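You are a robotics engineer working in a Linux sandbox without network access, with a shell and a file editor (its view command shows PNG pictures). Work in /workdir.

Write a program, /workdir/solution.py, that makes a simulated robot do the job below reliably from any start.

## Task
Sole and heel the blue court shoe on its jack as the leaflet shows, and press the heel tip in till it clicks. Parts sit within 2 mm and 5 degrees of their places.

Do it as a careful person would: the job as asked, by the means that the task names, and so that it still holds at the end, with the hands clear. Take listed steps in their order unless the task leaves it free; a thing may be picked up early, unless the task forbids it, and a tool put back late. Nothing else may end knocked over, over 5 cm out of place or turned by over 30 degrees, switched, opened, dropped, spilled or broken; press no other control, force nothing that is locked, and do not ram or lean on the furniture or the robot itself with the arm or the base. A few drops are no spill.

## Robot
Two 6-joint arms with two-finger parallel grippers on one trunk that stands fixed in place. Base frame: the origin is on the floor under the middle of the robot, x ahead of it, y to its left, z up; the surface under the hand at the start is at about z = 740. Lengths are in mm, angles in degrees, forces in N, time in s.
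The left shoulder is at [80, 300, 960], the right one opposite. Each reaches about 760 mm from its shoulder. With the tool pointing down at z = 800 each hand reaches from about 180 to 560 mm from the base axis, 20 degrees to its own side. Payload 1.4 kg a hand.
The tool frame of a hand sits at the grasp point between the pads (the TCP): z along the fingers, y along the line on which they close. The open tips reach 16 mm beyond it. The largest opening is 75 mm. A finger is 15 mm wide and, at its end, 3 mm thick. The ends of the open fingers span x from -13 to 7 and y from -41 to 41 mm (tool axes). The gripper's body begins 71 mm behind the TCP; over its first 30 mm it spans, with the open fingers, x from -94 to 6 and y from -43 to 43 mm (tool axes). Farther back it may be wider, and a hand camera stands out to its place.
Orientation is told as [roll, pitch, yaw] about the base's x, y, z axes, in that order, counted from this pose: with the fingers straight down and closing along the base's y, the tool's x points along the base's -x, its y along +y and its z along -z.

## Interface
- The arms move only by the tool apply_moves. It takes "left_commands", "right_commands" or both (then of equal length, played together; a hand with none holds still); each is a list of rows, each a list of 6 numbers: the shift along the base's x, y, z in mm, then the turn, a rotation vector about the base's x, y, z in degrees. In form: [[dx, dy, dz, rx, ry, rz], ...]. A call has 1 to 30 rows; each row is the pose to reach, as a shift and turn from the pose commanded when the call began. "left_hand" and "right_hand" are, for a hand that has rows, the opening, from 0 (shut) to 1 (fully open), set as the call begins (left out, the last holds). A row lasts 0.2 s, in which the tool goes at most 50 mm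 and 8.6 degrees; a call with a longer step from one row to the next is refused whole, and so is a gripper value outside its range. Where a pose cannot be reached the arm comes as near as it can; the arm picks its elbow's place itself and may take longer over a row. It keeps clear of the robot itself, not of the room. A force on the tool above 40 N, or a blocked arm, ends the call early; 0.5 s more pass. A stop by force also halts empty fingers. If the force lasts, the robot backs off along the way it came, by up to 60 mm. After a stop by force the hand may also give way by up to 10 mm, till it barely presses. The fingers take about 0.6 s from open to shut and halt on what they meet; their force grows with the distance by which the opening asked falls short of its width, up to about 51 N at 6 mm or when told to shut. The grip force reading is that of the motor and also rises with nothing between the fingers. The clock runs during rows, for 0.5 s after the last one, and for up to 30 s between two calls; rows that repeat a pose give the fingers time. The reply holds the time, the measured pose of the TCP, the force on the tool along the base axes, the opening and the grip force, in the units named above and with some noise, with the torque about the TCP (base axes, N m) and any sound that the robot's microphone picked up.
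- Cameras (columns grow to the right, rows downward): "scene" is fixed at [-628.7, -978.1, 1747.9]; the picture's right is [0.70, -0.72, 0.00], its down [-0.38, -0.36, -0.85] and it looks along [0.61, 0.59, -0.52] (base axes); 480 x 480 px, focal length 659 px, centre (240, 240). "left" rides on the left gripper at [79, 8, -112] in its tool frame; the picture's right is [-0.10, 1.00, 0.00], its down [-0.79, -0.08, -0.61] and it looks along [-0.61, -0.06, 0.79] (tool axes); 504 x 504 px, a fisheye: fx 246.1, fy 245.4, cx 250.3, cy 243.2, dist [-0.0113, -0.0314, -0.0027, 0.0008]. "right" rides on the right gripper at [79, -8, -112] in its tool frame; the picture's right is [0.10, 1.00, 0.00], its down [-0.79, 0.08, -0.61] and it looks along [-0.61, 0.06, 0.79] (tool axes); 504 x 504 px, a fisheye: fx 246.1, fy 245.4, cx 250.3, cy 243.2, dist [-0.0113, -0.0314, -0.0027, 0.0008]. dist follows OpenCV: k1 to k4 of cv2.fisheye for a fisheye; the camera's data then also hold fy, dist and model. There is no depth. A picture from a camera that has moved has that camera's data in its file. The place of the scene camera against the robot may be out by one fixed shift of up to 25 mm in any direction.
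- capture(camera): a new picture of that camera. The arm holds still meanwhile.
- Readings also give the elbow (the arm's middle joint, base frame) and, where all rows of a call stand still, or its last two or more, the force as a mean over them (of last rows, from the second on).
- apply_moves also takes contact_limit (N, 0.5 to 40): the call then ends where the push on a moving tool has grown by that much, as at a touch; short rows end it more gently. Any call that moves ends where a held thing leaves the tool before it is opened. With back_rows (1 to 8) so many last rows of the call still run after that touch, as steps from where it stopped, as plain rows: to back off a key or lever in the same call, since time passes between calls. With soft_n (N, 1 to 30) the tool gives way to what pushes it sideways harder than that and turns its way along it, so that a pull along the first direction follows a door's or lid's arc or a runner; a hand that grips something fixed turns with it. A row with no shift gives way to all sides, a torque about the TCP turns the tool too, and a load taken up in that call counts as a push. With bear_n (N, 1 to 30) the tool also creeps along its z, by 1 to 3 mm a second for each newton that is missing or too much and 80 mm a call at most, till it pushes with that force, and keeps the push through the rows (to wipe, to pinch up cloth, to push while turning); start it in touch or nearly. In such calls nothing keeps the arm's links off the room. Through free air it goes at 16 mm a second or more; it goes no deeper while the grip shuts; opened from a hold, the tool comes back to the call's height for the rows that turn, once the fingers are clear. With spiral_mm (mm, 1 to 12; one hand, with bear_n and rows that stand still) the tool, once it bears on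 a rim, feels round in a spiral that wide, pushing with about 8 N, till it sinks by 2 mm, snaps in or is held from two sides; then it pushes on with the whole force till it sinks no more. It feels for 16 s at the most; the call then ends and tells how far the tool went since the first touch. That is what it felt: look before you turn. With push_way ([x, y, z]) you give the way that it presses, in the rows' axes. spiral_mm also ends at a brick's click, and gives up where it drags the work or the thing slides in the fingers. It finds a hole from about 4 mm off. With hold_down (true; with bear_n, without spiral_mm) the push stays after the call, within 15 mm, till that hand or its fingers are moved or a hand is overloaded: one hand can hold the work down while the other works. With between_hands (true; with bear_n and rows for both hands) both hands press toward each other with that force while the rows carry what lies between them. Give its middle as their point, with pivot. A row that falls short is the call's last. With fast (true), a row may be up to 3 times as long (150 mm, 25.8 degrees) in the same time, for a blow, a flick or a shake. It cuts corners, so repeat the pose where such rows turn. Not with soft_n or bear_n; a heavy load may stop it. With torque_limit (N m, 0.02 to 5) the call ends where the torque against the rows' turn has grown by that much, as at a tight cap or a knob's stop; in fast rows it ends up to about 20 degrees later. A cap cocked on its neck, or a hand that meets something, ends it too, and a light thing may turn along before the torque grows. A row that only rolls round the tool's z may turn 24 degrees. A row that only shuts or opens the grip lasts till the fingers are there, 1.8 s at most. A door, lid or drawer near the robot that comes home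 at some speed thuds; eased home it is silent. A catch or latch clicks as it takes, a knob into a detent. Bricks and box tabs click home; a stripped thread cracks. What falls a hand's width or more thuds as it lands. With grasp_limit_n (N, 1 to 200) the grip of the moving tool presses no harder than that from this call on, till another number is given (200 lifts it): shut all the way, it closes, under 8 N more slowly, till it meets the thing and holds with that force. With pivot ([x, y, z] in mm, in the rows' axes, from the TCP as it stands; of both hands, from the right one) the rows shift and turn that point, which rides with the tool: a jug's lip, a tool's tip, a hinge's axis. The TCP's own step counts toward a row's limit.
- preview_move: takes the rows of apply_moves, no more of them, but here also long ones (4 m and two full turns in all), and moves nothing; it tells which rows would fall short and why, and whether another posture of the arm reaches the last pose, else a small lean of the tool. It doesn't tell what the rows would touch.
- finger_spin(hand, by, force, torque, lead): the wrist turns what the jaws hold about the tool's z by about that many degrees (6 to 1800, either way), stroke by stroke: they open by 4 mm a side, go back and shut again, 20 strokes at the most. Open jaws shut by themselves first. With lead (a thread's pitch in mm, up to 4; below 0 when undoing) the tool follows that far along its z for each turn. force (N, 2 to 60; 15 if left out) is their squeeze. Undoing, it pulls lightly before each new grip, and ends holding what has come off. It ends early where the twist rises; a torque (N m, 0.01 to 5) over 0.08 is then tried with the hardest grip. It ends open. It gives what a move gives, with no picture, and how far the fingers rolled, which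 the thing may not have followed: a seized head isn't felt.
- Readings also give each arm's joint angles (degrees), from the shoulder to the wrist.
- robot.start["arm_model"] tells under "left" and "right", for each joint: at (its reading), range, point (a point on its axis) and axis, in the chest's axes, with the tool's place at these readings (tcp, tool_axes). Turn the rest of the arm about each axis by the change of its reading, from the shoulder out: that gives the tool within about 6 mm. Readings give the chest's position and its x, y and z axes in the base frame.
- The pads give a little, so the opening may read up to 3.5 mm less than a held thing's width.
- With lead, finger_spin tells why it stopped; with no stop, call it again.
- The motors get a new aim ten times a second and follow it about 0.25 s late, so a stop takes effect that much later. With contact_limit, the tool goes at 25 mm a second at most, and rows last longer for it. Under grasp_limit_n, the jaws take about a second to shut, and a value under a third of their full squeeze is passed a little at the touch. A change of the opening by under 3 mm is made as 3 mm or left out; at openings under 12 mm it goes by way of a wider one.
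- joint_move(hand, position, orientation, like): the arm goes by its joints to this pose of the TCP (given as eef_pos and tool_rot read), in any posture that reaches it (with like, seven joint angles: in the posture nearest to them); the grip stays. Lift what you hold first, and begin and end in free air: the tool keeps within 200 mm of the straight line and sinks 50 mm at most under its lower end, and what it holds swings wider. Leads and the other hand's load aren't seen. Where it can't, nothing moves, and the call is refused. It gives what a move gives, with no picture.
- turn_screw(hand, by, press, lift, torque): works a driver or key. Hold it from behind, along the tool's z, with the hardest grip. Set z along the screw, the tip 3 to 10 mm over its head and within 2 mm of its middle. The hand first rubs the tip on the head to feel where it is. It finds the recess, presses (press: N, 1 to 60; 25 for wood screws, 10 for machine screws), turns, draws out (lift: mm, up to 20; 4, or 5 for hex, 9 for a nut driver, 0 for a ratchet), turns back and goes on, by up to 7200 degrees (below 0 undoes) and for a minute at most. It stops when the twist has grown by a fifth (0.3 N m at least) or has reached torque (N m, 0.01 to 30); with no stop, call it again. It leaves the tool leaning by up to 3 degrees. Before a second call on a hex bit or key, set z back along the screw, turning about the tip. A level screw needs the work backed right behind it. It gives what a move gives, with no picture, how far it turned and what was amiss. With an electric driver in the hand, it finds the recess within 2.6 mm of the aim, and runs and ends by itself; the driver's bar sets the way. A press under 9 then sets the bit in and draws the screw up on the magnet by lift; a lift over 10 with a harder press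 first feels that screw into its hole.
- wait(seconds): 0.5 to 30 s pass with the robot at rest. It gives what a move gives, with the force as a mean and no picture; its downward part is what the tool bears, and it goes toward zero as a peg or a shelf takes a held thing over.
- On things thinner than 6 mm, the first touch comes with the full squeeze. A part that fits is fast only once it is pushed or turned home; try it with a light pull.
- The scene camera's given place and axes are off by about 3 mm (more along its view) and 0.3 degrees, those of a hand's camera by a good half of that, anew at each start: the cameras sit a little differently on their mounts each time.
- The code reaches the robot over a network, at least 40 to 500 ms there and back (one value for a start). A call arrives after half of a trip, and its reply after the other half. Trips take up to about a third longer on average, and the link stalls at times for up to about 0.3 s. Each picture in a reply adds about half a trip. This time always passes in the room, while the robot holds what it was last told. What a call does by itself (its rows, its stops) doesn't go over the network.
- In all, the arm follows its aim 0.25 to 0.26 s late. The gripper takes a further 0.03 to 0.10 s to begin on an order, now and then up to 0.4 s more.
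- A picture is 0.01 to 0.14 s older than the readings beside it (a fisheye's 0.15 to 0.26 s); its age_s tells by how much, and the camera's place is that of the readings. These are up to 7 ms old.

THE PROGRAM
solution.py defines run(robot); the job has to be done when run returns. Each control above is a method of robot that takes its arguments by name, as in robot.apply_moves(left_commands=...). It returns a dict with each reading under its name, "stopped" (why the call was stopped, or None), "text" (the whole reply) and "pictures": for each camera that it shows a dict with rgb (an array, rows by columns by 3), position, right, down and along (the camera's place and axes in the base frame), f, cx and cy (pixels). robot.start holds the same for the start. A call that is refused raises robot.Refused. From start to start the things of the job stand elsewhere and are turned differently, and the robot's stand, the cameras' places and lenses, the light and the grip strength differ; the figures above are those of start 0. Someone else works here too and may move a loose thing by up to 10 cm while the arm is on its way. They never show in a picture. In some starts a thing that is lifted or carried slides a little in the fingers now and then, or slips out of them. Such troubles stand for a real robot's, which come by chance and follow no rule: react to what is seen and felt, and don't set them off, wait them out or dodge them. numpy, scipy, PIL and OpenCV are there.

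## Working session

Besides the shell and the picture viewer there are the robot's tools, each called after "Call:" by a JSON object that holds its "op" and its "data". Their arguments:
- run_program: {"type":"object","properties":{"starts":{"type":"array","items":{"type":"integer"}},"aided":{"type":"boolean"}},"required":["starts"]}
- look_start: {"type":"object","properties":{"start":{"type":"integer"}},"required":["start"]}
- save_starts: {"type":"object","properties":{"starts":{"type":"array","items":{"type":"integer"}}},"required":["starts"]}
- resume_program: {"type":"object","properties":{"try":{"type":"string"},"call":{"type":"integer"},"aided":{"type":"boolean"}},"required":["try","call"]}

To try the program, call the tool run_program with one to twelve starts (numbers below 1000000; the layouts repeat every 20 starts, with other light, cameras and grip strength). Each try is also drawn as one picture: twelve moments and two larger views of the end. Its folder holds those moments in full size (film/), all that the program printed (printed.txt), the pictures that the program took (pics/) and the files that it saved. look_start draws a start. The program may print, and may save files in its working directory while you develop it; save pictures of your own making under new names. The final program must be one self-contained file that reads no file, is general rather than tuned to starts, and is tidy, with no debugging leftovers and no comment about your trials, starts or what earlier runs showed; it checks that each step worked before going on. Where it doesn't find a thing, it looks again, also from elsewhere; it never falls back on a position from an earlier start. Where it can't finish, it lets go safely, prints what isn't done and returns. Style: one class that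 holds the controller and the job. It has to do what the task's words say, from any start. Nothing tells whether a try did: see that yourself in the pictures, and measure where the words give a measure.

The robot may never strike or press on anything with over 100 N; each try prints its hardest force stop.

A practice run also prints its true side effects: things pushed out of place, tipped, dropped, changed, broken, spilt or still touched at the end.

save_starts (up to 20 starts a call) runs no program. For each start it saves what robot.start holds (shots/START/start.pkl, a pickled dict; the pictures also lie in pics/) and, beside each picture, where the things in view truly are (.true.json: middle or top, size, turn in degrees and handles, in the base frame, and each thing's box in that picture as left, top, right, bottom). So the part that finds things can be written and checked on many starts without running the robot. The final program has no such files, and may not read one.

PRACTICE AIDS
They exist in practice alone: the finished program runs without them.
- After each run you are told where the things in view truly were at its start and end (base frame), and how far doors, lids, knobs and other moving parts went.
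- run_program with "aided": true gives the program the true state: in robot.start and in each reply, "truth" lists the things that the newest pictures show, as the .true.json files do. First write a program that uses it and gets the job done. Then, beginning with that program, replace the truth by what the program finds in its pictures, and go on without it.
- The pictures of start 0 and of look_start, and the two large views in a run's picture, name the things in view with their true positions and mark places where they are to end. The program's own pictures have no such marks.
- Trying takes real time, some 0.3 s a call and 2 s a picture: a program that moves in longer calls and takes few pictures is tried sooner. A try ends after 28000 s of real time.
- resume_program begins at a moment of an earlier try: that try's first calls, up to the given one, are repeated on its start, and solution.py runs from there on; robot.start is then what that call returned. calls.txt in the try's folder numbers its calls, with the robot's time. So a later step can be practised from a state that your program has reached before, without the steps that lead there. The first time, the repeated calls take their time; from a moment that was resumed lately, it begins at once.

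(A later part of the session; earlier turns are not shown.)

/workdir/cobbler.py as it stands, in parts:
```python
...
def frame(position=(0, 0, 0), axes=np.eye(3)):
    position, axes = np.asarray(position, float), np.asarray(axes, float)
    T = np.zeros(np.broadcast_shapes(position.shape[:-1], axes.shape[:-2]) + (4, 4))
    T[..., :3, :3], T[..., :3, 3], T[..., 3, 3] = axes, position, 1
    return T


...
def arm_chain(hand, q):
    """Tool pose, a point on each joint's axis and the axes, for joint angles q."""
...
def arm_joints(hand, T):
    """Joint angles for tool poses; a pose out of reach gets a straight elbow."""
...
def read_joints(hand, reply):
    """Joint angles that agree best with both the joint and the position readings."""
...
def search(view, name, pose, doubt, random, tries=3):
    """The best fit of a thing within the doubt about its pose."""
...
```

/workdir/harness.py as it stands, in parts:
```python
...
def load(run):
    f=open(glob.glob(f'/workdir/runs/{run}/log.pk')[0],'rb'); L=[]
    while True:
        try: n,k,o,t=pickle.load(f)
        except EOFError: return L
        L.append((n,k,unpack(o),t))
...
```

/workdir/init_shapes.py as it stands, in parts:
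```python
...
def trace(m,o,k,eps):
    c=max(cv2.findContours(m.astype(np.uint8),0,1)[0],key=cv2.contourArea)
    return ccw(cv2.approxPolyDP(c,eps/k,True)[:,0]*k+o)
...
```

```bash
cd /workdir && uptime; nproc; ps aux --sort=-%cpu | head -5 | cut -c1-150; cat > /tmp/p2.py <<'E'
import sys; sys.path.insert(0,'/workdir')
from harness import *
import cobbler as c, pickle
L=load('017_start4'); s=pickle.load(open('runs/015_start4/state624.pk','rb'))
cmd=c.arm_chain('left',s['aim']['left'])[0]; h='left'
for i,(n,k,o,t) in enumerate(L):
    if n=='apply_moves' and 'left_commands' in k:
        r=np.array(k[h+'_commands']); T=c.frame(cmd[:3,3]+r[:,:3],c.Rotation.from_rotvec(r[:,3:],degrees=True).as_matrix()@cmd[:3,:3]); cmd=T[-1]
        q=c.read_joints(h,o); qa=c.arm_joints(h,T)
        print(624+i,len(r),'aim',np.round(qa[-1]/c.DEG,1),'minq3 %.1f'%(qa[:,2].min()/c.DEG),'q',np.round(q/c.DEG,1),'clock',o['clock'],o['stopped'] and 'STOP')
        if o['stopped']: cmd=c.arm_chain(h,q)[0]
        if i==1: print(o['text'])
E
OMP_NUM_THREADS=1 python3 /tmp/p2.py
```

```text
 10:22:18 up 10:19,  0 users,  load average: 0.00, 0.00, 0.00
2
USER       PID %CPU %MEM    VSZ   RSS TTY      STAT START   TIME COMMAND
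root         1  0.2  0.3  66064 13896 ?        S<Ll 00:02   1:27 /process_api --firecracker-init --addr 0.0.0.0:2024 --max-ws-buffer-size 32768 --bloc
root      4473  0.2  0.0      0     0 ?        I    08:49   0:11 [kdamond.0]
root      5095  0.0  0.0      0     0 ?        I    10:03   0:00 [kworker/0:0-virtio_vsock]
625 6 aim [-21.8  66.9  29.   66.4   0.8  -4.3] minq3 29.0 q [-21.9  63.7  26.3  63.8   0.3  -4.3] clock 859.5 None
clock: 859.5
left_eef_pos: [586.0, 84.3, 902.1]
left_tool_rot: [-2.4, -26.1, -17.1]
left_wrist_force: [-0.8, 0.6, 11.3]
left_ft_torque: [0.01, -0.18, 0.03]
left_opening: 0.0
left_finger_force: 40.2
left_joint angles: [21.9, 63.7, 0.0, 26.3, 63.8, 89.7, 4.3]
left_elbow: [298.2, 203.9, 1077.0]
right_eef_pos: [553.6, -14.6, 923.9]
right_tool_rot: [17.8, -62.3, 35.1]
right_wrist_force: [-0.2, -0.6, 0.5]
right_ft_torque: [0.0, 0.01, 0.01]
right_opening: 74.9
right_finger_force: 0.0
right_joint angles: [22.4, 33.7, 0.0, 94.8, -8.1, 61.1, -6.7]
right_elbow: [214.0, -237.2, 1179.9]
left joints allow a turn about the tool's z of: [120.0, -110.0]
chest position: [-0.3, 0.0, 959.9]
chest axes: [[1.0, 0.0, 0.0003], [0.0, 1.0, 0.0], [-0.0003, 0.0, 1.0]]
stops so far: 1
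627 9 aim [-21.5  61.1  29.   57.1   1.5  -3.2] minq3 29.0 q [-21.7  61.2  29.4  59.    1.   -3.1] clock 862.2 None
629 9 aim [-21.4  60.   31.2  52.6   1.7  -3.4] minq3 29.0 q [-21.7  60.6  30.3  54.7   1.2  -3.3] clock 865.0 None
630 6 aim [-21.5  59.1  35.   50.1   1.6  -4.2] minq3 31.3 q [-21.7  59.6  34.5  50.9   1.4  -3.6] clock 866.8 None
631 4 aim [-21.7  62.1  35.8  52.5   1.3  -3.6] minq3 35.4 q [-21.8  59.4  35.4  50.2   1.3  -3.5] clock 868.2 None
632 3 aim [-21.8  63.3  36.5  53.4   1.3  -3.6] minq3 36.5 q [-21.9  59.6  35.4  49.5   1.2  -3.4] clock 869.4 None
633 3 aim [-21.8  64.5  37.1  54.2   1.3  -3.5] minq3 37.1 q [-21.8  60.9  34.6  47.2   1.2  -3.4] clock 870.6 None
634 3 aim [-21.8  65.7  37.8  55.    1.2  -3.5] minq3 37.8 q [-21.9  61.5  34.9  43.2   1.3  -3.6] clock 872.3 STOP
635 4 aim [-21.9  61.5  34.9  43.2   1.3  -3.6] minq3 34.9 q [-21.8  61.5  34.9  44.1   1.3  -3.6] clock 873.6 None
636 6 aim [-21.8  69.7  29.   58.7   1.3  -3.5] minq3 29.0 q [-21.8  66.2  25.6  49.5   1.5  -3.6] clock 875.9 STOP
639 6 aim [-21.3  59.4  29.5  56.5   1.4  -5.6] minq3 29.2 q [-21.2  59.5  29.8  57.7   1.4  -5.1] clock 879.1 None
641 9 aim [-21.3  56.   39.2  49.3   1.8  -5.9] minq3 35.2 q [-21.3  57.3  38.2  51.7   1.5  -5.9] clock 881.9 None
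643 9 aim [-21.2  55.3  42.   45.8   1.8  -5.9] minq3 38.3 q [-21.3  55.6  42.   47.7   1.7  -6. ] clock 884.7 None
644 5 aim [-21.4  56.7  43.7  44.    1.2  -6.3] minq3 42.8 q [-21.4  55.6  42.5  46.4   1.6  -6.1] clock 886.3 None
645 4 aim [-21.5  59.6  44.6  48.1   1.5  -6.1] minq3 44.1 q [-21.5  55.7  42.7  47.5   1.7  -6. ] clock 887.6 None
646 3 aim [-21.6  61.2  45.4  48.7   1.5  -6.1] minq3 45.4 q [-21.6  55.7  43.1  47.3   1.6  -6. ] clock 888.8 None
647 3 aim [-21.7  62.8  46.2  49.4   1.5  -6.1] minq3 46.2 q [-21.6  56.1  42.4  47.9   1.7  -5.9] clock 890.0 None
648 3 aim [-21.8  64.4  47.   50.1   1.5  -6. ] minq3 47.0 q [-21.7  56.1  42.8  47.7   1.7  -5.9] clock 891.1 None
649 3 aim [-21.8  66.   47.9  50.7   1.5  -6. ] minq3 47.9 q [-21.7  56.2  43.4  47.5   1.6  -5.9] clock 892.3 None
650 3 aim [-21.9  67.6  48.7  51.4   1.4  -6. ] minq3 48.7 q [-21.7  55.4  43.   46.7   1.9  -6. ] clock 893.4 STOP
651 4 aim [-21.7  55.4  43.   46.7   1.9  -6. ] minq3 43.0 q [-21.7  55.4  42.9  46.7   1.9  -6. ] clock 894.7 None
652 5 aim [-21.6  58.7  30.6  56.2   1.9  -5.9] minq3 30.6 q [-21.6  59.   32.2  56.3   1.8  -6. ] clock 896.3 None
654 2 aim [-21.4  58.9  30.5  55.7   1.6  -5.8] minq3 30.5 q [-21.5  59.6  30.9  56.8   1.6  -5.8] clock 897.8 None
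656 9 aim [-21.2  56.2  38.9  49.6   1.8  -5.5] minq3 34.8 q [-21.5  57.7  37.8  51.5   1.1  -5.7] clock 900.5 None
658 9 aim [-21.2  55.2  42.1  46.1   2.2  -5.6] minq3 38.4 q [-21.5  56.3  40.7  49.    1.4  -5.5] clock 903.2 None
659 4 aim [-21.2  54.9  44.3  43.7   2.2  -6.4] minq3 42.7 q [-21.4  55.   43.5  46.6   1.6  -5.8] clock 904.5 None
660 4 aim [-21.6  58.9  45.4  46.7   1.7  -5.8] minq3 44.9 q [-21.7  55.8  42.4  48.1   1.3  -5.7] clock 905.9 None
661 3 aim [-21.7  60.5  46.2  46.8   1.7  -5.9] minq3 46.2 q [-21.7  56.   42.6  48.    1.1  -5.7] clock 907.1 None
662 3 aim [-21.8  62.1  46.9  46.8   1.7  -5.9] minq3 46.9 q [-21.7  56.4  42.   48.4   1.2  -5.5] clock 908.2 None
663 3 aim [-21.9  63.7  47.7  46.9   1.8  -5.9] minq3 47.7 q [-21.8  56.8  41.4  48.9   1.1  -5.5] clock 909.4 None
664 3 aim [-22.   65.2  48.4  46.9   1.8  -5.9] minq3 48.4 q [-21.7  56.4  40.7  49.4   1.1  -5.5] clock 910.5 STOP
665 4 aim [-21.7  56.4  40.7  49.4   1.1  -5.5] minq3 40.7 q [-21.7  56.3  40.7  49.3   1.1  -5.5] clock 911.9 None
666 5 aim [-21.6  60.6  29.   59.7   1.1  -5.4] minq3 29.0 q [-21.6  60.2  31.6  58.3   1.1  -5.4] clock 913.5 None
668 2 aim [-21.4  58.9  30.4  55.8   1.6  -6. ] minq3 30.4 q [-21.6  59.7  32.8  54.8   1.3  -5.7] clock 915.1 None
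670 9 aim [-21.2  56.1  38.9  49.6   1.9  -5.6] minq3 34.8 q [-21.5  57.4  38.7  49.8   1.4  -6. ] clock 917.9 None
672 9 aim [-21.2  55.3  41.5  47.3   2.   -5.6] minq3 37.8 q [-21.4  56.6  40.5  48.3   1.6  -5.8] clock 920.7 None
673 4 aim [-21.3  55.   43.8  45.2   1.6  -6.2] minq3 42.0 q [-21.5  55.8  42.3  46.4   1.5  -5.8] clock 922.1 None
674 4 aim [-21.7  59.7  44.   45.2   1.7  -5.9] minq3 43.9 q [-21.7  57.9  41.5  41.    1.4  -5.7] clock 923.4 None
675 3 aim [-21.9  61.3  44.7  44.7   1.7  -5.9] minq3 44.7 q [-21.7  58.4  42.   39.2   1.5  -5.7] clock 924.6 None
676 3 aim [-22.   62.8  45.5  44.3   1.8  -5.9] minq3 45.5 q [-21.8  59.6  42.   37.    1.6  -5.7] clock 925.8 None
677 3 aim [-22.1  64.4  46.2  43.8   1.9  -6. ] minq3 46.2 q [-21.8  60.9  41.4  33.8   1.6  -5.8] clock 927.4 STOP
678 4 aim [-21.8  60.9  41.4  33.8   1.6  -5.8] minq3 41.4 q [-21.8  60.9  41.4  34.3   1.6  -5.8] clock 928.7 None
679 5 aim [-21.7  63.   31.3  42.6   1.6  -5.7] minq3 31.3 q [-21.8  61.5  34.4  42.    1.6  -5.8] clock 930.3 None
```

```bash
cd /workdir && awk '$1>=424 && $1<=458' runs/015_start4/trace.txt | grep -v REPLY | cut -c1-170; echo; awk '$1>=537 && $1<=572' runs/015_start4/trace.txt | grep -v REPLY | cut -c1-170
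```

```text
424  fingers r 0.0 -> 32.0 51.9
425   slide r [-0.7 0.2 35.0] miss [-1.4 -0.1 -3.9] F [-0 -0 -1]
426  look r tip 0.84/57 | in [2.7 -0.3 -5.8] [-0 6 -1] | T [555.0 -231.0 779.0] t34 h71
426 ADVANCE tip
426 FIT tip holder
427  travel r [450 -126 825] miss [1 -1 -4] 0.6s
428  look r tip 0.86/58 | in [3.3 -0.3 -6.7] [-0 5 -1] | T [445.0 -136.0 799.0] t5 h-59
429   glide r [-1.1 -0.7 0.4]
429  travel l [345 -114 813] NO WAY 2.4s
430  travel l [330 -45 836] miss [2 -2 3] 0.5s
431  look l tip 0.80/41 | in [2.2 0.6 -3.0] [-0 5 -1] | T [441.0 -135.0 791.0] t4 h-59
432  look r tip 0.76/57 | in [1.8 0.3 -3.3] [-1 3 -1] | T [441.0 -135.0 791.0] t4 h-59
433   slide r [2.8 0.1 -8.6] miss [-1.5 -0.4 -2.2] F [-0 -1 1]
434  look l tip 0.75/41 | in [1.6 0.3 -2.9] [-1 3 -1] | T [443.0 -136.0 781.0] t2 h-59
435  look r tip 0.84/58 | in [2.9 -0.2 -5.6] [-1 4 -1] | T [443.0 -136.0 781.0] t2 h-59
435 THREAD tip
436   glide r [-0.9 0.4 -0.6]
437   glide r [0.2 0.5 0.5]
438  look l hol! 0.50/37 tip 0.79/41 | in [2.0 0.0 -3.4] [-1 3 -2] | T [443.0 -134.0 781.0] t3 h-59
439  look r tip 0.86/58 | in [3.0 -0.1 -5.9] [-0 4 -1] | T [443.0 -134.0 781.0] t3 h-59
440   slide r [-0.1 -0.2 -7.8] miss [1.8 0.5 1.1] F [-2 -2 1]
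441  look l tip 0.82/41 | in [2.1 0.4 -4.2] [1 4 -1] | T [445.0 -134.0 774.0] t3 h-59
442  look r tip 0.89/58 | in [3.2 -0.2 -6.5] [-0 4 -1] | T [445.0 -134.0 774.0] t3 h-59
443   slide r [-1.8 -0.3 -10.1] miss [2.5 -0.4 9.6] F [-0 -0 5]
444  look l tip 0.76/41 | in [2.0 0.2 -4.2] [1 4 -1] | T [445.0 -134.0 774.0] t3 h-59
445  look r tip 0.92/58 | in [3.4 -0.3 -7.0] [-0 4 -1] | T [445.0 -134.0 774.0] t3 h-59
446   slide r [-2.7 0.7 -11.3] miss [2.4 0.3 11.2] F [0 -0 6]
447  look l tip 0.81/42 | in [2.6 1.2 -4.3] [2 5 -1] | T [445.0 -134.0 774.0] t3 h-59
448  look r tip 0.86/58 | in [2.6 0.1 -5.2] [1 4 -1] | T [445.0 -133.0 774.0] t3 h-59
449   slide r [-1.3 -0.4 -16.2] miss [2.4 0.7 15.7] F [-2 -2 6]
450  look l tip 0.75/41 | in [2.0 0.3 -4.2] [2 4 -1] | T [446.0 -133.0 774.0] t3 h-59
451  look r tip 0.89/58 | in [3.2 -0.1 -6.2] [0 4 -1] | T [446.0 -133.0 774.0] t3 h-59
451 RELEASE tip
452  fingers r 43.0 -> 42.9 0.1
453   slide r [0.0 0.0 35.0] miss [-0.3 0.1 -2.1] F [1 0 -1]
454  look l tip 0.65/41 | at [456 -133 776] t4 h-59 | T [421.0 -97.0 758.0] t180 h126
455  look r tip! 0.21/72 | at [456 -133 776] t4 h-59 | T [421.0 -97.0 758.0] t180 h126
455 ADVANCE tip
456  travel r [340 -300 970] miss [2 1 -0] 0.0s
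456 PICK tip left way [0.64 0.00 -0.77] close [0.00 1.00 0.00] at [-5 0 50] width 35.0
457  travel l [448 -124 836] miss [1 0 6] 0.0s
458  look l tip! 0.15/65 | at [456 -133 776] t4 h-59 | T [421.0 -97.0 758.0] t180 h126
458 MISHAP the tip is not seen where it was
458 RETREAT
458 FIND tip
458 CONFIRM tip

537  look r tip 0.82/56 | in [0.4 -0.3 0.9] [0 0 2] | T [494.0 -200.0 780.0] t36 h-120
537 ADVANCE tip
537 FIT tip holder
538  travel r [451 -135 819] miss [-0 -2 -3] 0.6s
539  look r tip 0.83/55 | in [0.6 -0.3 0.6] [0 0 2] | T [444.0 -140.0 796.0] t2 h-63
540   glide r [-1.0 -1.2 0.0]
541  travel l [372 -96 813] miss [1 6 -0] 1.0s
542  look l tip 0.83/45 | in [-0.5 -0.1 1.5] [-0 -1 3] | T [443.0 -139.0 786.0] t2 h-63
543  look r tip 0.80/55 | in [-0.1 -0.1 1.7] [-0 -1 3] | T [443.0 -139.0 786.0] t2 h-63
544   slide r [2.3 2.1 -5.2] miss [-0.5 0.0 -0.0] F [0 -0 2]
545  look l tip 0.85/49 | in [-0.2 -0.1 1.8] [-0 -1 3] | T [445.0 -137.0 781.0] t1 h-64
546  look r tip 0.87/56 | in [1.1 -0.4 -0.2] [0 0 3] | T [445.0 -137.0 781.0] t1 h-64
546 THREAD tip
547   glide r [-0.1 -0.6 0.4]
548  look l tip 0.92/40 | in [-0.0 0.9 1.6] [-2 -1 2] | T [444.0 -139.0 778.0] t2 h-63
549  look r tip 0.80/55 | in [-0.0 0.0 1.7] [-1 -1 3] | T [444.0 -139.0 778.0] t2 h-63
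550   glide r [-1.4 0.3 -0.9]
551   glide r [-1.0 1.1 0.3]
552   glide r [-0.7 0.3 -0.4]
553   glide r [0.8 -0.2 0.4]
554   glide r [-1.1 -0.8 -0.8]
555   glide r [0.3 -0.3 -0.3]
556  look l tip 0.81/42 | in [-0.1 0.1 1.6] [-1 -1 3] | T [445.0 -137.0 776.0] t1 h-63
557  look r tip 0.87/56 | in [1.0 -0.4 0.0] [1 0 3] | T [445.0 -137.0 776.0] t1 h-63
558   glide r [0.1 -0.0 0.2]
559  look l tip 0.86/50 | in [0.1 -0.4 1.5] [1 -1 3] | T [444.0 -139.0 777.0] t2 h-64
560  look r tip 0.78/58 | in [0.1 -0.3 1.5] [1 -1 3] | T [444.0 -139.0 777.0] t2 h-64
561   slide r [1.2 1.0 -8.5] miss [1.0 0.0 0.2] F [-0 0 1]
562  look l tip 0.66/40 | in [0.0 -0.4 1.6] [1 -1 3] | T [446.0 -137.0 769.0] t1 h-64
563  look r tip 0.79/55 | in [1.1 -0.5 -0.2] [1 0 3] | T [446.0 -137.0 769.0] t1 h-64
564   slide r [-2.1 -1.0 -8.3] miss [1.6 0.7 1.7] F [-2 -0 2]
565  look l tip 0.82/36 | in [0.4 -0.6 1.0] [2 0 4] | T [446.0 -137.0 763.0] t2 h-64
566  look r tip 0.89/55 | in [1.3 -0.5 -0.7] [0 1 3] | T [446.0 -137.0 763.0] t2 h-64
566 RELEASE tip
567  fingers r 42.7 -> 42.9 0.0
568   slide r [0.0 0.0 35.0] miss [-0.5 -0.6 -0.4] F [-0 0 0]
569  look l tip 0.83/47 | at [455 -133 769] t2 h-59 | T [446.0 -137.0 762.0] t0 h-64
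570  look r tip 0.96/71 | at [455 -134 768] t1 h-63 | T [446.0 -137.0 762.0] t0 h-64
570 ADVANCE tip
571  travel r [340 -300 970] miss [4 2 1] 0.0s
571 PICK tip left way [0.64 0.00 -0.77] close [0.00 1.00 0.00] at [-5 0 50] width 35.0
572  travel l [449 -123 828] miss [-3 -2 3] 0.0s
```

```bash
cd /workdir && cat > /tmp/p3.py <<'E'
import re,sys,numpy as np
np.set_printoptions(suppress=True,precision=1,linewidth=200)
for run in sys.argv[1:]:
    k={'l':0,'r':0}; G={}
    for l in open(f'/workdir/runs/{run}/trace.txt'):
        w=l.split()
        if len(w)<3 or not w[0].isdigit() or int(w[0])>700: continue
        if w[1]=='travel': k[w[2]]=0
        if w[1]=='glide':
            v=np.array(re.search(r'\[(.*)\]',l).group(1).split(),float); G.setdefault((w[2],min(k[w[2]],3)),[]).append(v); k[w[2]]+=1
    print(run)
    for key in sorted(G):
        a=np.array(G[key]); print('  ',key,len(a),'mean',a.mean(0),'sd',a.std(0),'max',np.abs(a).max(0))
E
python3 /tmp/p3.py 015_start0 015_start4 015_start17
```

```text
015_start0
   ('l', 0) 6 mean [-1.7  1.  -3.2] sd [0.8 1.1 2.4] max [2.3 2.1 6.8]
   ('l', 1) 6 mean [-0.6  0.2 -0.6] sd [0.3 0.5 0.7] max [1.1 1.  1.6]
   ('l', 2) 6 mean [0.1 0.1 0.3] sd [0.4 0.3 1.1] max [0.9 0.6 1.8]
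   ('l', 3) 19 mean [-0.1  0.1  0.3] sd [0.5 0.6 1.5] max [1.3 1.4 3.3]
   ('r', 0) 22 mean [-3.8 -2.1 -6. ] sd [2.7 2.1 5. ] max [ 8.3  5.7 12.2]
   ('r', 1) 22 mean [-1.2 -0.9 -1.6] sd [1.9 1.  2.2] max [5.2 2.8 4.4]
   ('r', 2) 21 mean [-0.8 -0.5 -1.4] sd [1.1 0.7 1.6] max [2.5 2.8 3.6]
   ('r', 3) 15 mean [0.4 0.  0.1] sd [0.8 0.6 1. ] max [2.1 1.1 1.7]
015_start4
   ('l', 0) 20 mean [-2.7  0.5 -3.2] sd [1.9 1.5 2.9] max [7.8 4.  8.8]
   ('l', 1) 20 mean [-0.9  0.1 -1.1] sd [0.9 0.8 1.6] max [2.9 2.1 3.8]
   ('l', 2) 18 mean [-0.4  0.1 -0.5] sd [0.8 0.5 1.6] max [2.2 1.  3.6]
   ('l', 3) 49 mean [ 1.  -0.3  1.1] sd [1.1 0.7 1.2] max [3.6 2.4 2.9]
   ('r', 0) 9 mean [-1.1 -1.2 -0.8] sd [0.5 0.6 1.7] max [2.3 2.3 5. ]
   ('r', 1) 9 mean [-0.7 -0.6 -0.1] sd [0.7 0.8 1.1] max [2.4 2.3 2.7]
   ('r', 2) 7 mean [-0.4  0.   0.3] sd [0.9 0.5 1.2] max [2.1 0.9 1.9]
   ('r', 3) 11 mean [ 0.  -0.   0.5] sd [0.7 0.5 0.9] max [1.1 1.1 2.2]
015_start17
   ('l', 0) 6 mean [-0.5  1.8 -0.2] sd [2.2 2.9 4.5] max [2.9 6.5 6.2]
   ('l', 1) 6 mean [-0.5  0.6  0.1] sd [1.3 1.8 1.6] max [2.3 4.5 2.8]
   ('l', 2) 6 mean [-0.5  0.8  0.2] sd [1.6 2.3 2. ] max [3.9 5.6 2.7]
   ('l', 3) 189 mean [-4.5  5.1 -2.1] sd [1.3 1.4 1. ] max [6.  7.3 4. ]
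   ('r', 0) 11 mean [-2.3 -2.9 -1.8] sd [2.7 5.8 2.7] max [10.6 21.3  9.7]
   ('r', 1) 11 mean [-0.5 -0.2 -0.4] sd [1.  2.2 0.7] max [1.9 6.5 1.7]
   ('r', 2) 11 mean [-0.4  0.2 -0.1] sd [0.9 1.5 1. ] max [1.8 4.8 1.6]
   ('r', 3) 22 mean [-0.3  0.5 -0.3] sd [0.7 1.2 0.7] max [1.3 4.4 1.7]
```

```bash
cd /workdir
python3 - <<'E'
import pickle
f=open('/workdir/runs/015_start0/log.pk','rb')
for i in range(480):
    n,k,o,t=pickle.load(f)
    if i==478: print([x for x in o if x!='truth'], o.get('heard'))
    if i==474 or i==473: print(n,[x for x in o if x!='truth'], repr(o['text'][-200:]))
E
awk '$1>=440 && $1<=492' runs/015_start0/trace.txt | grep -v "REPLY None \['stops" | cut -c1-190
```

```text
capture ['stopped', 'text', 'taken', 'pictures'] 'taken'
capture ['stopped', 'text', 'taken', 'pictures'] 'taken'
['stopped', 'text', 'clock', 'left_eef_pos', 'left_tool_rot', 'left_wrist_force', 'left_mean force', 'left_ft_torque', 'left_opening', 'left_finger_force', 'left_joint angles', 'left_elbow', 'right_eef_pos', 'right_tool_rot', 'right_wrist_force', 'right_mean force', 'right_ft_torque', 'right_opening', 'right_finger_force', 'right_joint angles', 'right_elbow', "right joints allow a turn about the tool's z of", 'chest position', 'chest axes', 'heard', 'stops so far', 'pictures'] snap
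440  look r tip 0.91/73 | at [337 -232 769] t0 h63 | T [342.0 -232.0 762.0] t0 h62
441   glide r [-1.3 0.1 -0.7]
442  look r tip 0.90/72 | at [337 -232 769] t0 h63 | T [342.0 -232.0 762.0] t0 h62
443  fingers r 0.0 -> 32.0 51.2
444   slide r [-0.3 0.1 35.0] miss [0.3 -0.1 0.5] F [1 2 -1]
445  look r tip 0.85/58 | in [3.2 -0.1 -3.4] [-1 2 -0] | T [342.0 -232.0 798.0] t1 h62
445 ADVANCE tip
445 FIT tip shoe
446  travel r [495 -29 944] miss [-3 1 4] 0.5s
447  look r sho 0.72/17 tip 0.77/58 | in [3.5 -0.1 -3.8] [-1 2 -1] off [-1.9 1.7 41.9 -1.9 1.8 41.9] r[-0.2 -0.2 0.3] | T [510.0 -30.0 928.0] t2 h1
448   glide r [-2.1 0.6 -3.0]
449  travel l [429 15 927] miss [-4 -0 -2] 0.0s
450  look l sho! 0.38/154 pla! 0.33/59 tip 0.78/45 | in [2.4 0.9 -0.5] [-0 -1 -0] off [-5.7 -0.9 24.1 -5.8 -0.8 23.1] r[-0.5 3.4 0.6] | T [510.0 -31.0 907.0] t3 h0
451  look r sho 0.80/18 tip 0.85/65 | in [1.8 0.4 -0.3] [-1 -1 -0] off [-6.1 -0.3 24.0 -6.1 -0.2 23.3] r[-0.5 2.8 0.6] | T [510.0 -31.0 908.0] t3 h0
452   slide r [4.6 0.1 -4.9] miss [-0.2 -0.7 -1.4] F [5 3 0]
453  look l sho! 0.49/118 pla! 0.41/61 tip 0.83/46 | in [2.0 0.4 -0.8] [0 -1 -0] off [-0.2 -0.6 17.5 -0.2 -0.5 17.2] r[0.5 1.0 0.4] | T [516.0 -32.0 901.0] t0 h0
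454  look r sho 0.85/19 tip 0.73/63 | in [2.0 0.3 -0.7] [0 -1 -0] off [0.2 -1.0 17.6 0.2 -0.9 17.4] r[0.3 0.6 0.3] | T [516.0 -32.0 901.0] t0 h0
454 THREAD tip
455   glide r [0.2 -2.8 -2.5]
456   glide r [-0.2 -0.7 0.1]
457   glide r [-0.5 -0.6 -0.4]
458   glide r [0.4 -0.8 1.0]
459   glide r [1.0 -0.8 -1.6]
460   glide r [0.3 -0.1 -1.2]
461  look l sho! 0.39/155 tre! 0.45/104 cor! 0.10/12 pla! 0.47/64 tip 0.83/47 | in [2.3 0.5 0.0] [2 -1 -1] off [0.2 0.3 14.4 0.2 0.3 14.3] r[1.8 0.2 0.1] | T [516.0 -31.0 898.0] t1 h0
462  look r sho 0.62/15 tip 0.70/65 | in [1.7 0.4 -0.1] [1 -1 -1] off [0.1 0.1 14.4 0.1 0.1 14.4] r[0.9 -0.1 0.1] | T [516.0 -31.0 898.0] t1 h0
463   slide r [-0.1 0.4 -7.1] miss [-1.1 1.9 3.4] F [-2 -2 0]
464  look l sho! 0.42/155 sha! 0.38/98 cor! 0.23/12 pla! 0.43/62 tip 0.78/50 | in [1.9 1.1 -0.5] [1 -3 -1] off [-1.1 1.6 10.5 -1.2 1.5 10.1] r[0.9 1.5 -0.4] | T [516.0 -31.0 895.0] t1 h-1
465  look r tip 0.59/64 | in [1.8 0.3 -0.5] [1 -3 -1] off [-0.5 0.9 10.6 -0.5 0.9 10.3] r[0.4 1.1 -0.0] | T [516.0 -31.0 895.0] t1 h-1
466   slide r [-0.2 -0.6 -12.7] miss [-0.9 1.4 11.2] F [1 1 3]
467  look l sho! 0.42/155 sha! 0.38/98 pla! 0.38/62 tip 0.82/49 | in [1.5 -0.1 -0.3] [-1 -0 -0] off [0.1 1.7 9.4 0.1 1.6 10.3] r[-1.2 -3.5 -0.4] | T [516.0 -30.0 894.0] t3 h-1
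468  look r tip 0.70/61 | in [1.8 0.1 -0.5] [-1 -0 -0] off [0.8 0.8 9.3 0.8 0.7 10.3] r[-1.2 -3.5 -0.6] | T [516.0 -29.0 894.0] t3 h-1
469   slide r [1.1 -1.5 -13.0] miss [0.9 0.1 13.0] F [-2 -2 2]
470  look l sho! 0.41/154 sha! 0.36/97 pla! 0.44/62 tip 0.67/50 | in [1.8 0.1 -0.4] [-0 -0 -0] off [1.5 0.2 9.5 1.5 0.3 9.8] r[-0.2 -1.2 0.4] | T [516.0 -30.0 894.0] t1 h0
471  look r tip 0.70/62 | in [1.8 0.1 -0.4] [-0 -0 -0] off [0.9 0.6 9.2 0.9 0.6 9.5] r[-0.1 -1.0 0.2] | T [516.0 -30.0 894.0] t1 h0
472   slide r [-0.4 -0.5 -16.1] miss [0.2 0.4 13.0] F [-0 1 6]
473  look l sho! 0.38/154 sha! 0.33/95 pla! 0.43/61 tip 0.75/47 | in [1.9 0.0 -0.3] [-1 -0 -0] off [1.1 1.0 6.6 1.1 1.0 6.9] r[0.0 -1.4 0.2] | T [516.0 -29.0 891.0] t1 h0
474  look r tip 0.66/61 | in [1.9 0.0 -0.4] [-1 -0 -0] off [1.0 0.6 6.4 1.0 0.6 6.8] r[-0.0 -1.4 0.0] | T [516.0 -29.0 891.0] t1 h0
474 PRESS right
475    push [496.2 -27.8 910.3] F [0 1 6] 33.6
476    push [496.2 -28.5 908.7] F [-2 -1 9] 33.6
477    push [495.9 -28.3 907.3] F [-4 -0 12] 33.6
478   REPLY None ['heard: snap', 'stops so far: 1']
478    push [495.1 -28.3 901.9] F [0 1 16] 33.6
479    push [493.9 -29.0 901.0] F [-1 0 20] 33.6
480    push [492.2 -29.6 898.5] F [-2 -0 22] 33.6
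481    push [491.5 -30.1 893.8] F [-0 1 26] 33.6
482   REPLY stopped in row 3 (right hand): the arm was blocked; the commanded pose is now the measured one ['stops so far: 2', 'stopped in row 3 (right hand): the arm was blocked; the comman
482    push [496.3 -26.5 904.0] F [1 1 5] 33.6
483    push [496.4 -26.9 904.0] F [-1 -1 3] 33.6
483 RELEASE tip
484  fingers r 44.6 -> 44.6 0.0
485   slide r [0.0 0.0 35.0] miss [-4.6 -3.5 -11.7] F [-3 -1 -0]
486  look l sho 0.51/45 sha! 0.27/90 tre! 0.44/103 tip 0.76/49 | at [508 -27 890] t2 h1 off [0.5 0.7 0.6 0.5 1.0 1.1] r[-0.8 -1.7 0.7] | T [516.0 -31.0 884.0] t1 h0
487  look r tip 0.74/70 | at [508 -28 890] t1 h2 off [0.6 0.2 0.4 0.6 0.7 0.8] r[-0.5 -1.2 1.7] | T [516.0 -31.0 884.0] t1 h0
487 ADVANCE tip
487 PRESS_TIP
488  travel l [340 300 970] miss [-5 -2 -9] 0.0s
489  travel r [507 -28 941] miss [-7 -3 -19] 0.0s
490  look r tip 0.85/68 | at [508 -28 890] t1 h2 off [0.6 0.1 0.3 0.6 0.4 0.6] r[-0.6 -1.2 1.2] | T [516.0 -31.0 884.0] t1 h0
491   glide r [-6.6 -3.9 -11.9]
492  look r tip 0.86/64 | at [508 -28 890] t1 h1 off [0.5 0.2 0.3 0.5 0.5 0.7] r[-0.6 -1.4 1.1] | T [516.0 -31.0 884.0] t1 h0
```

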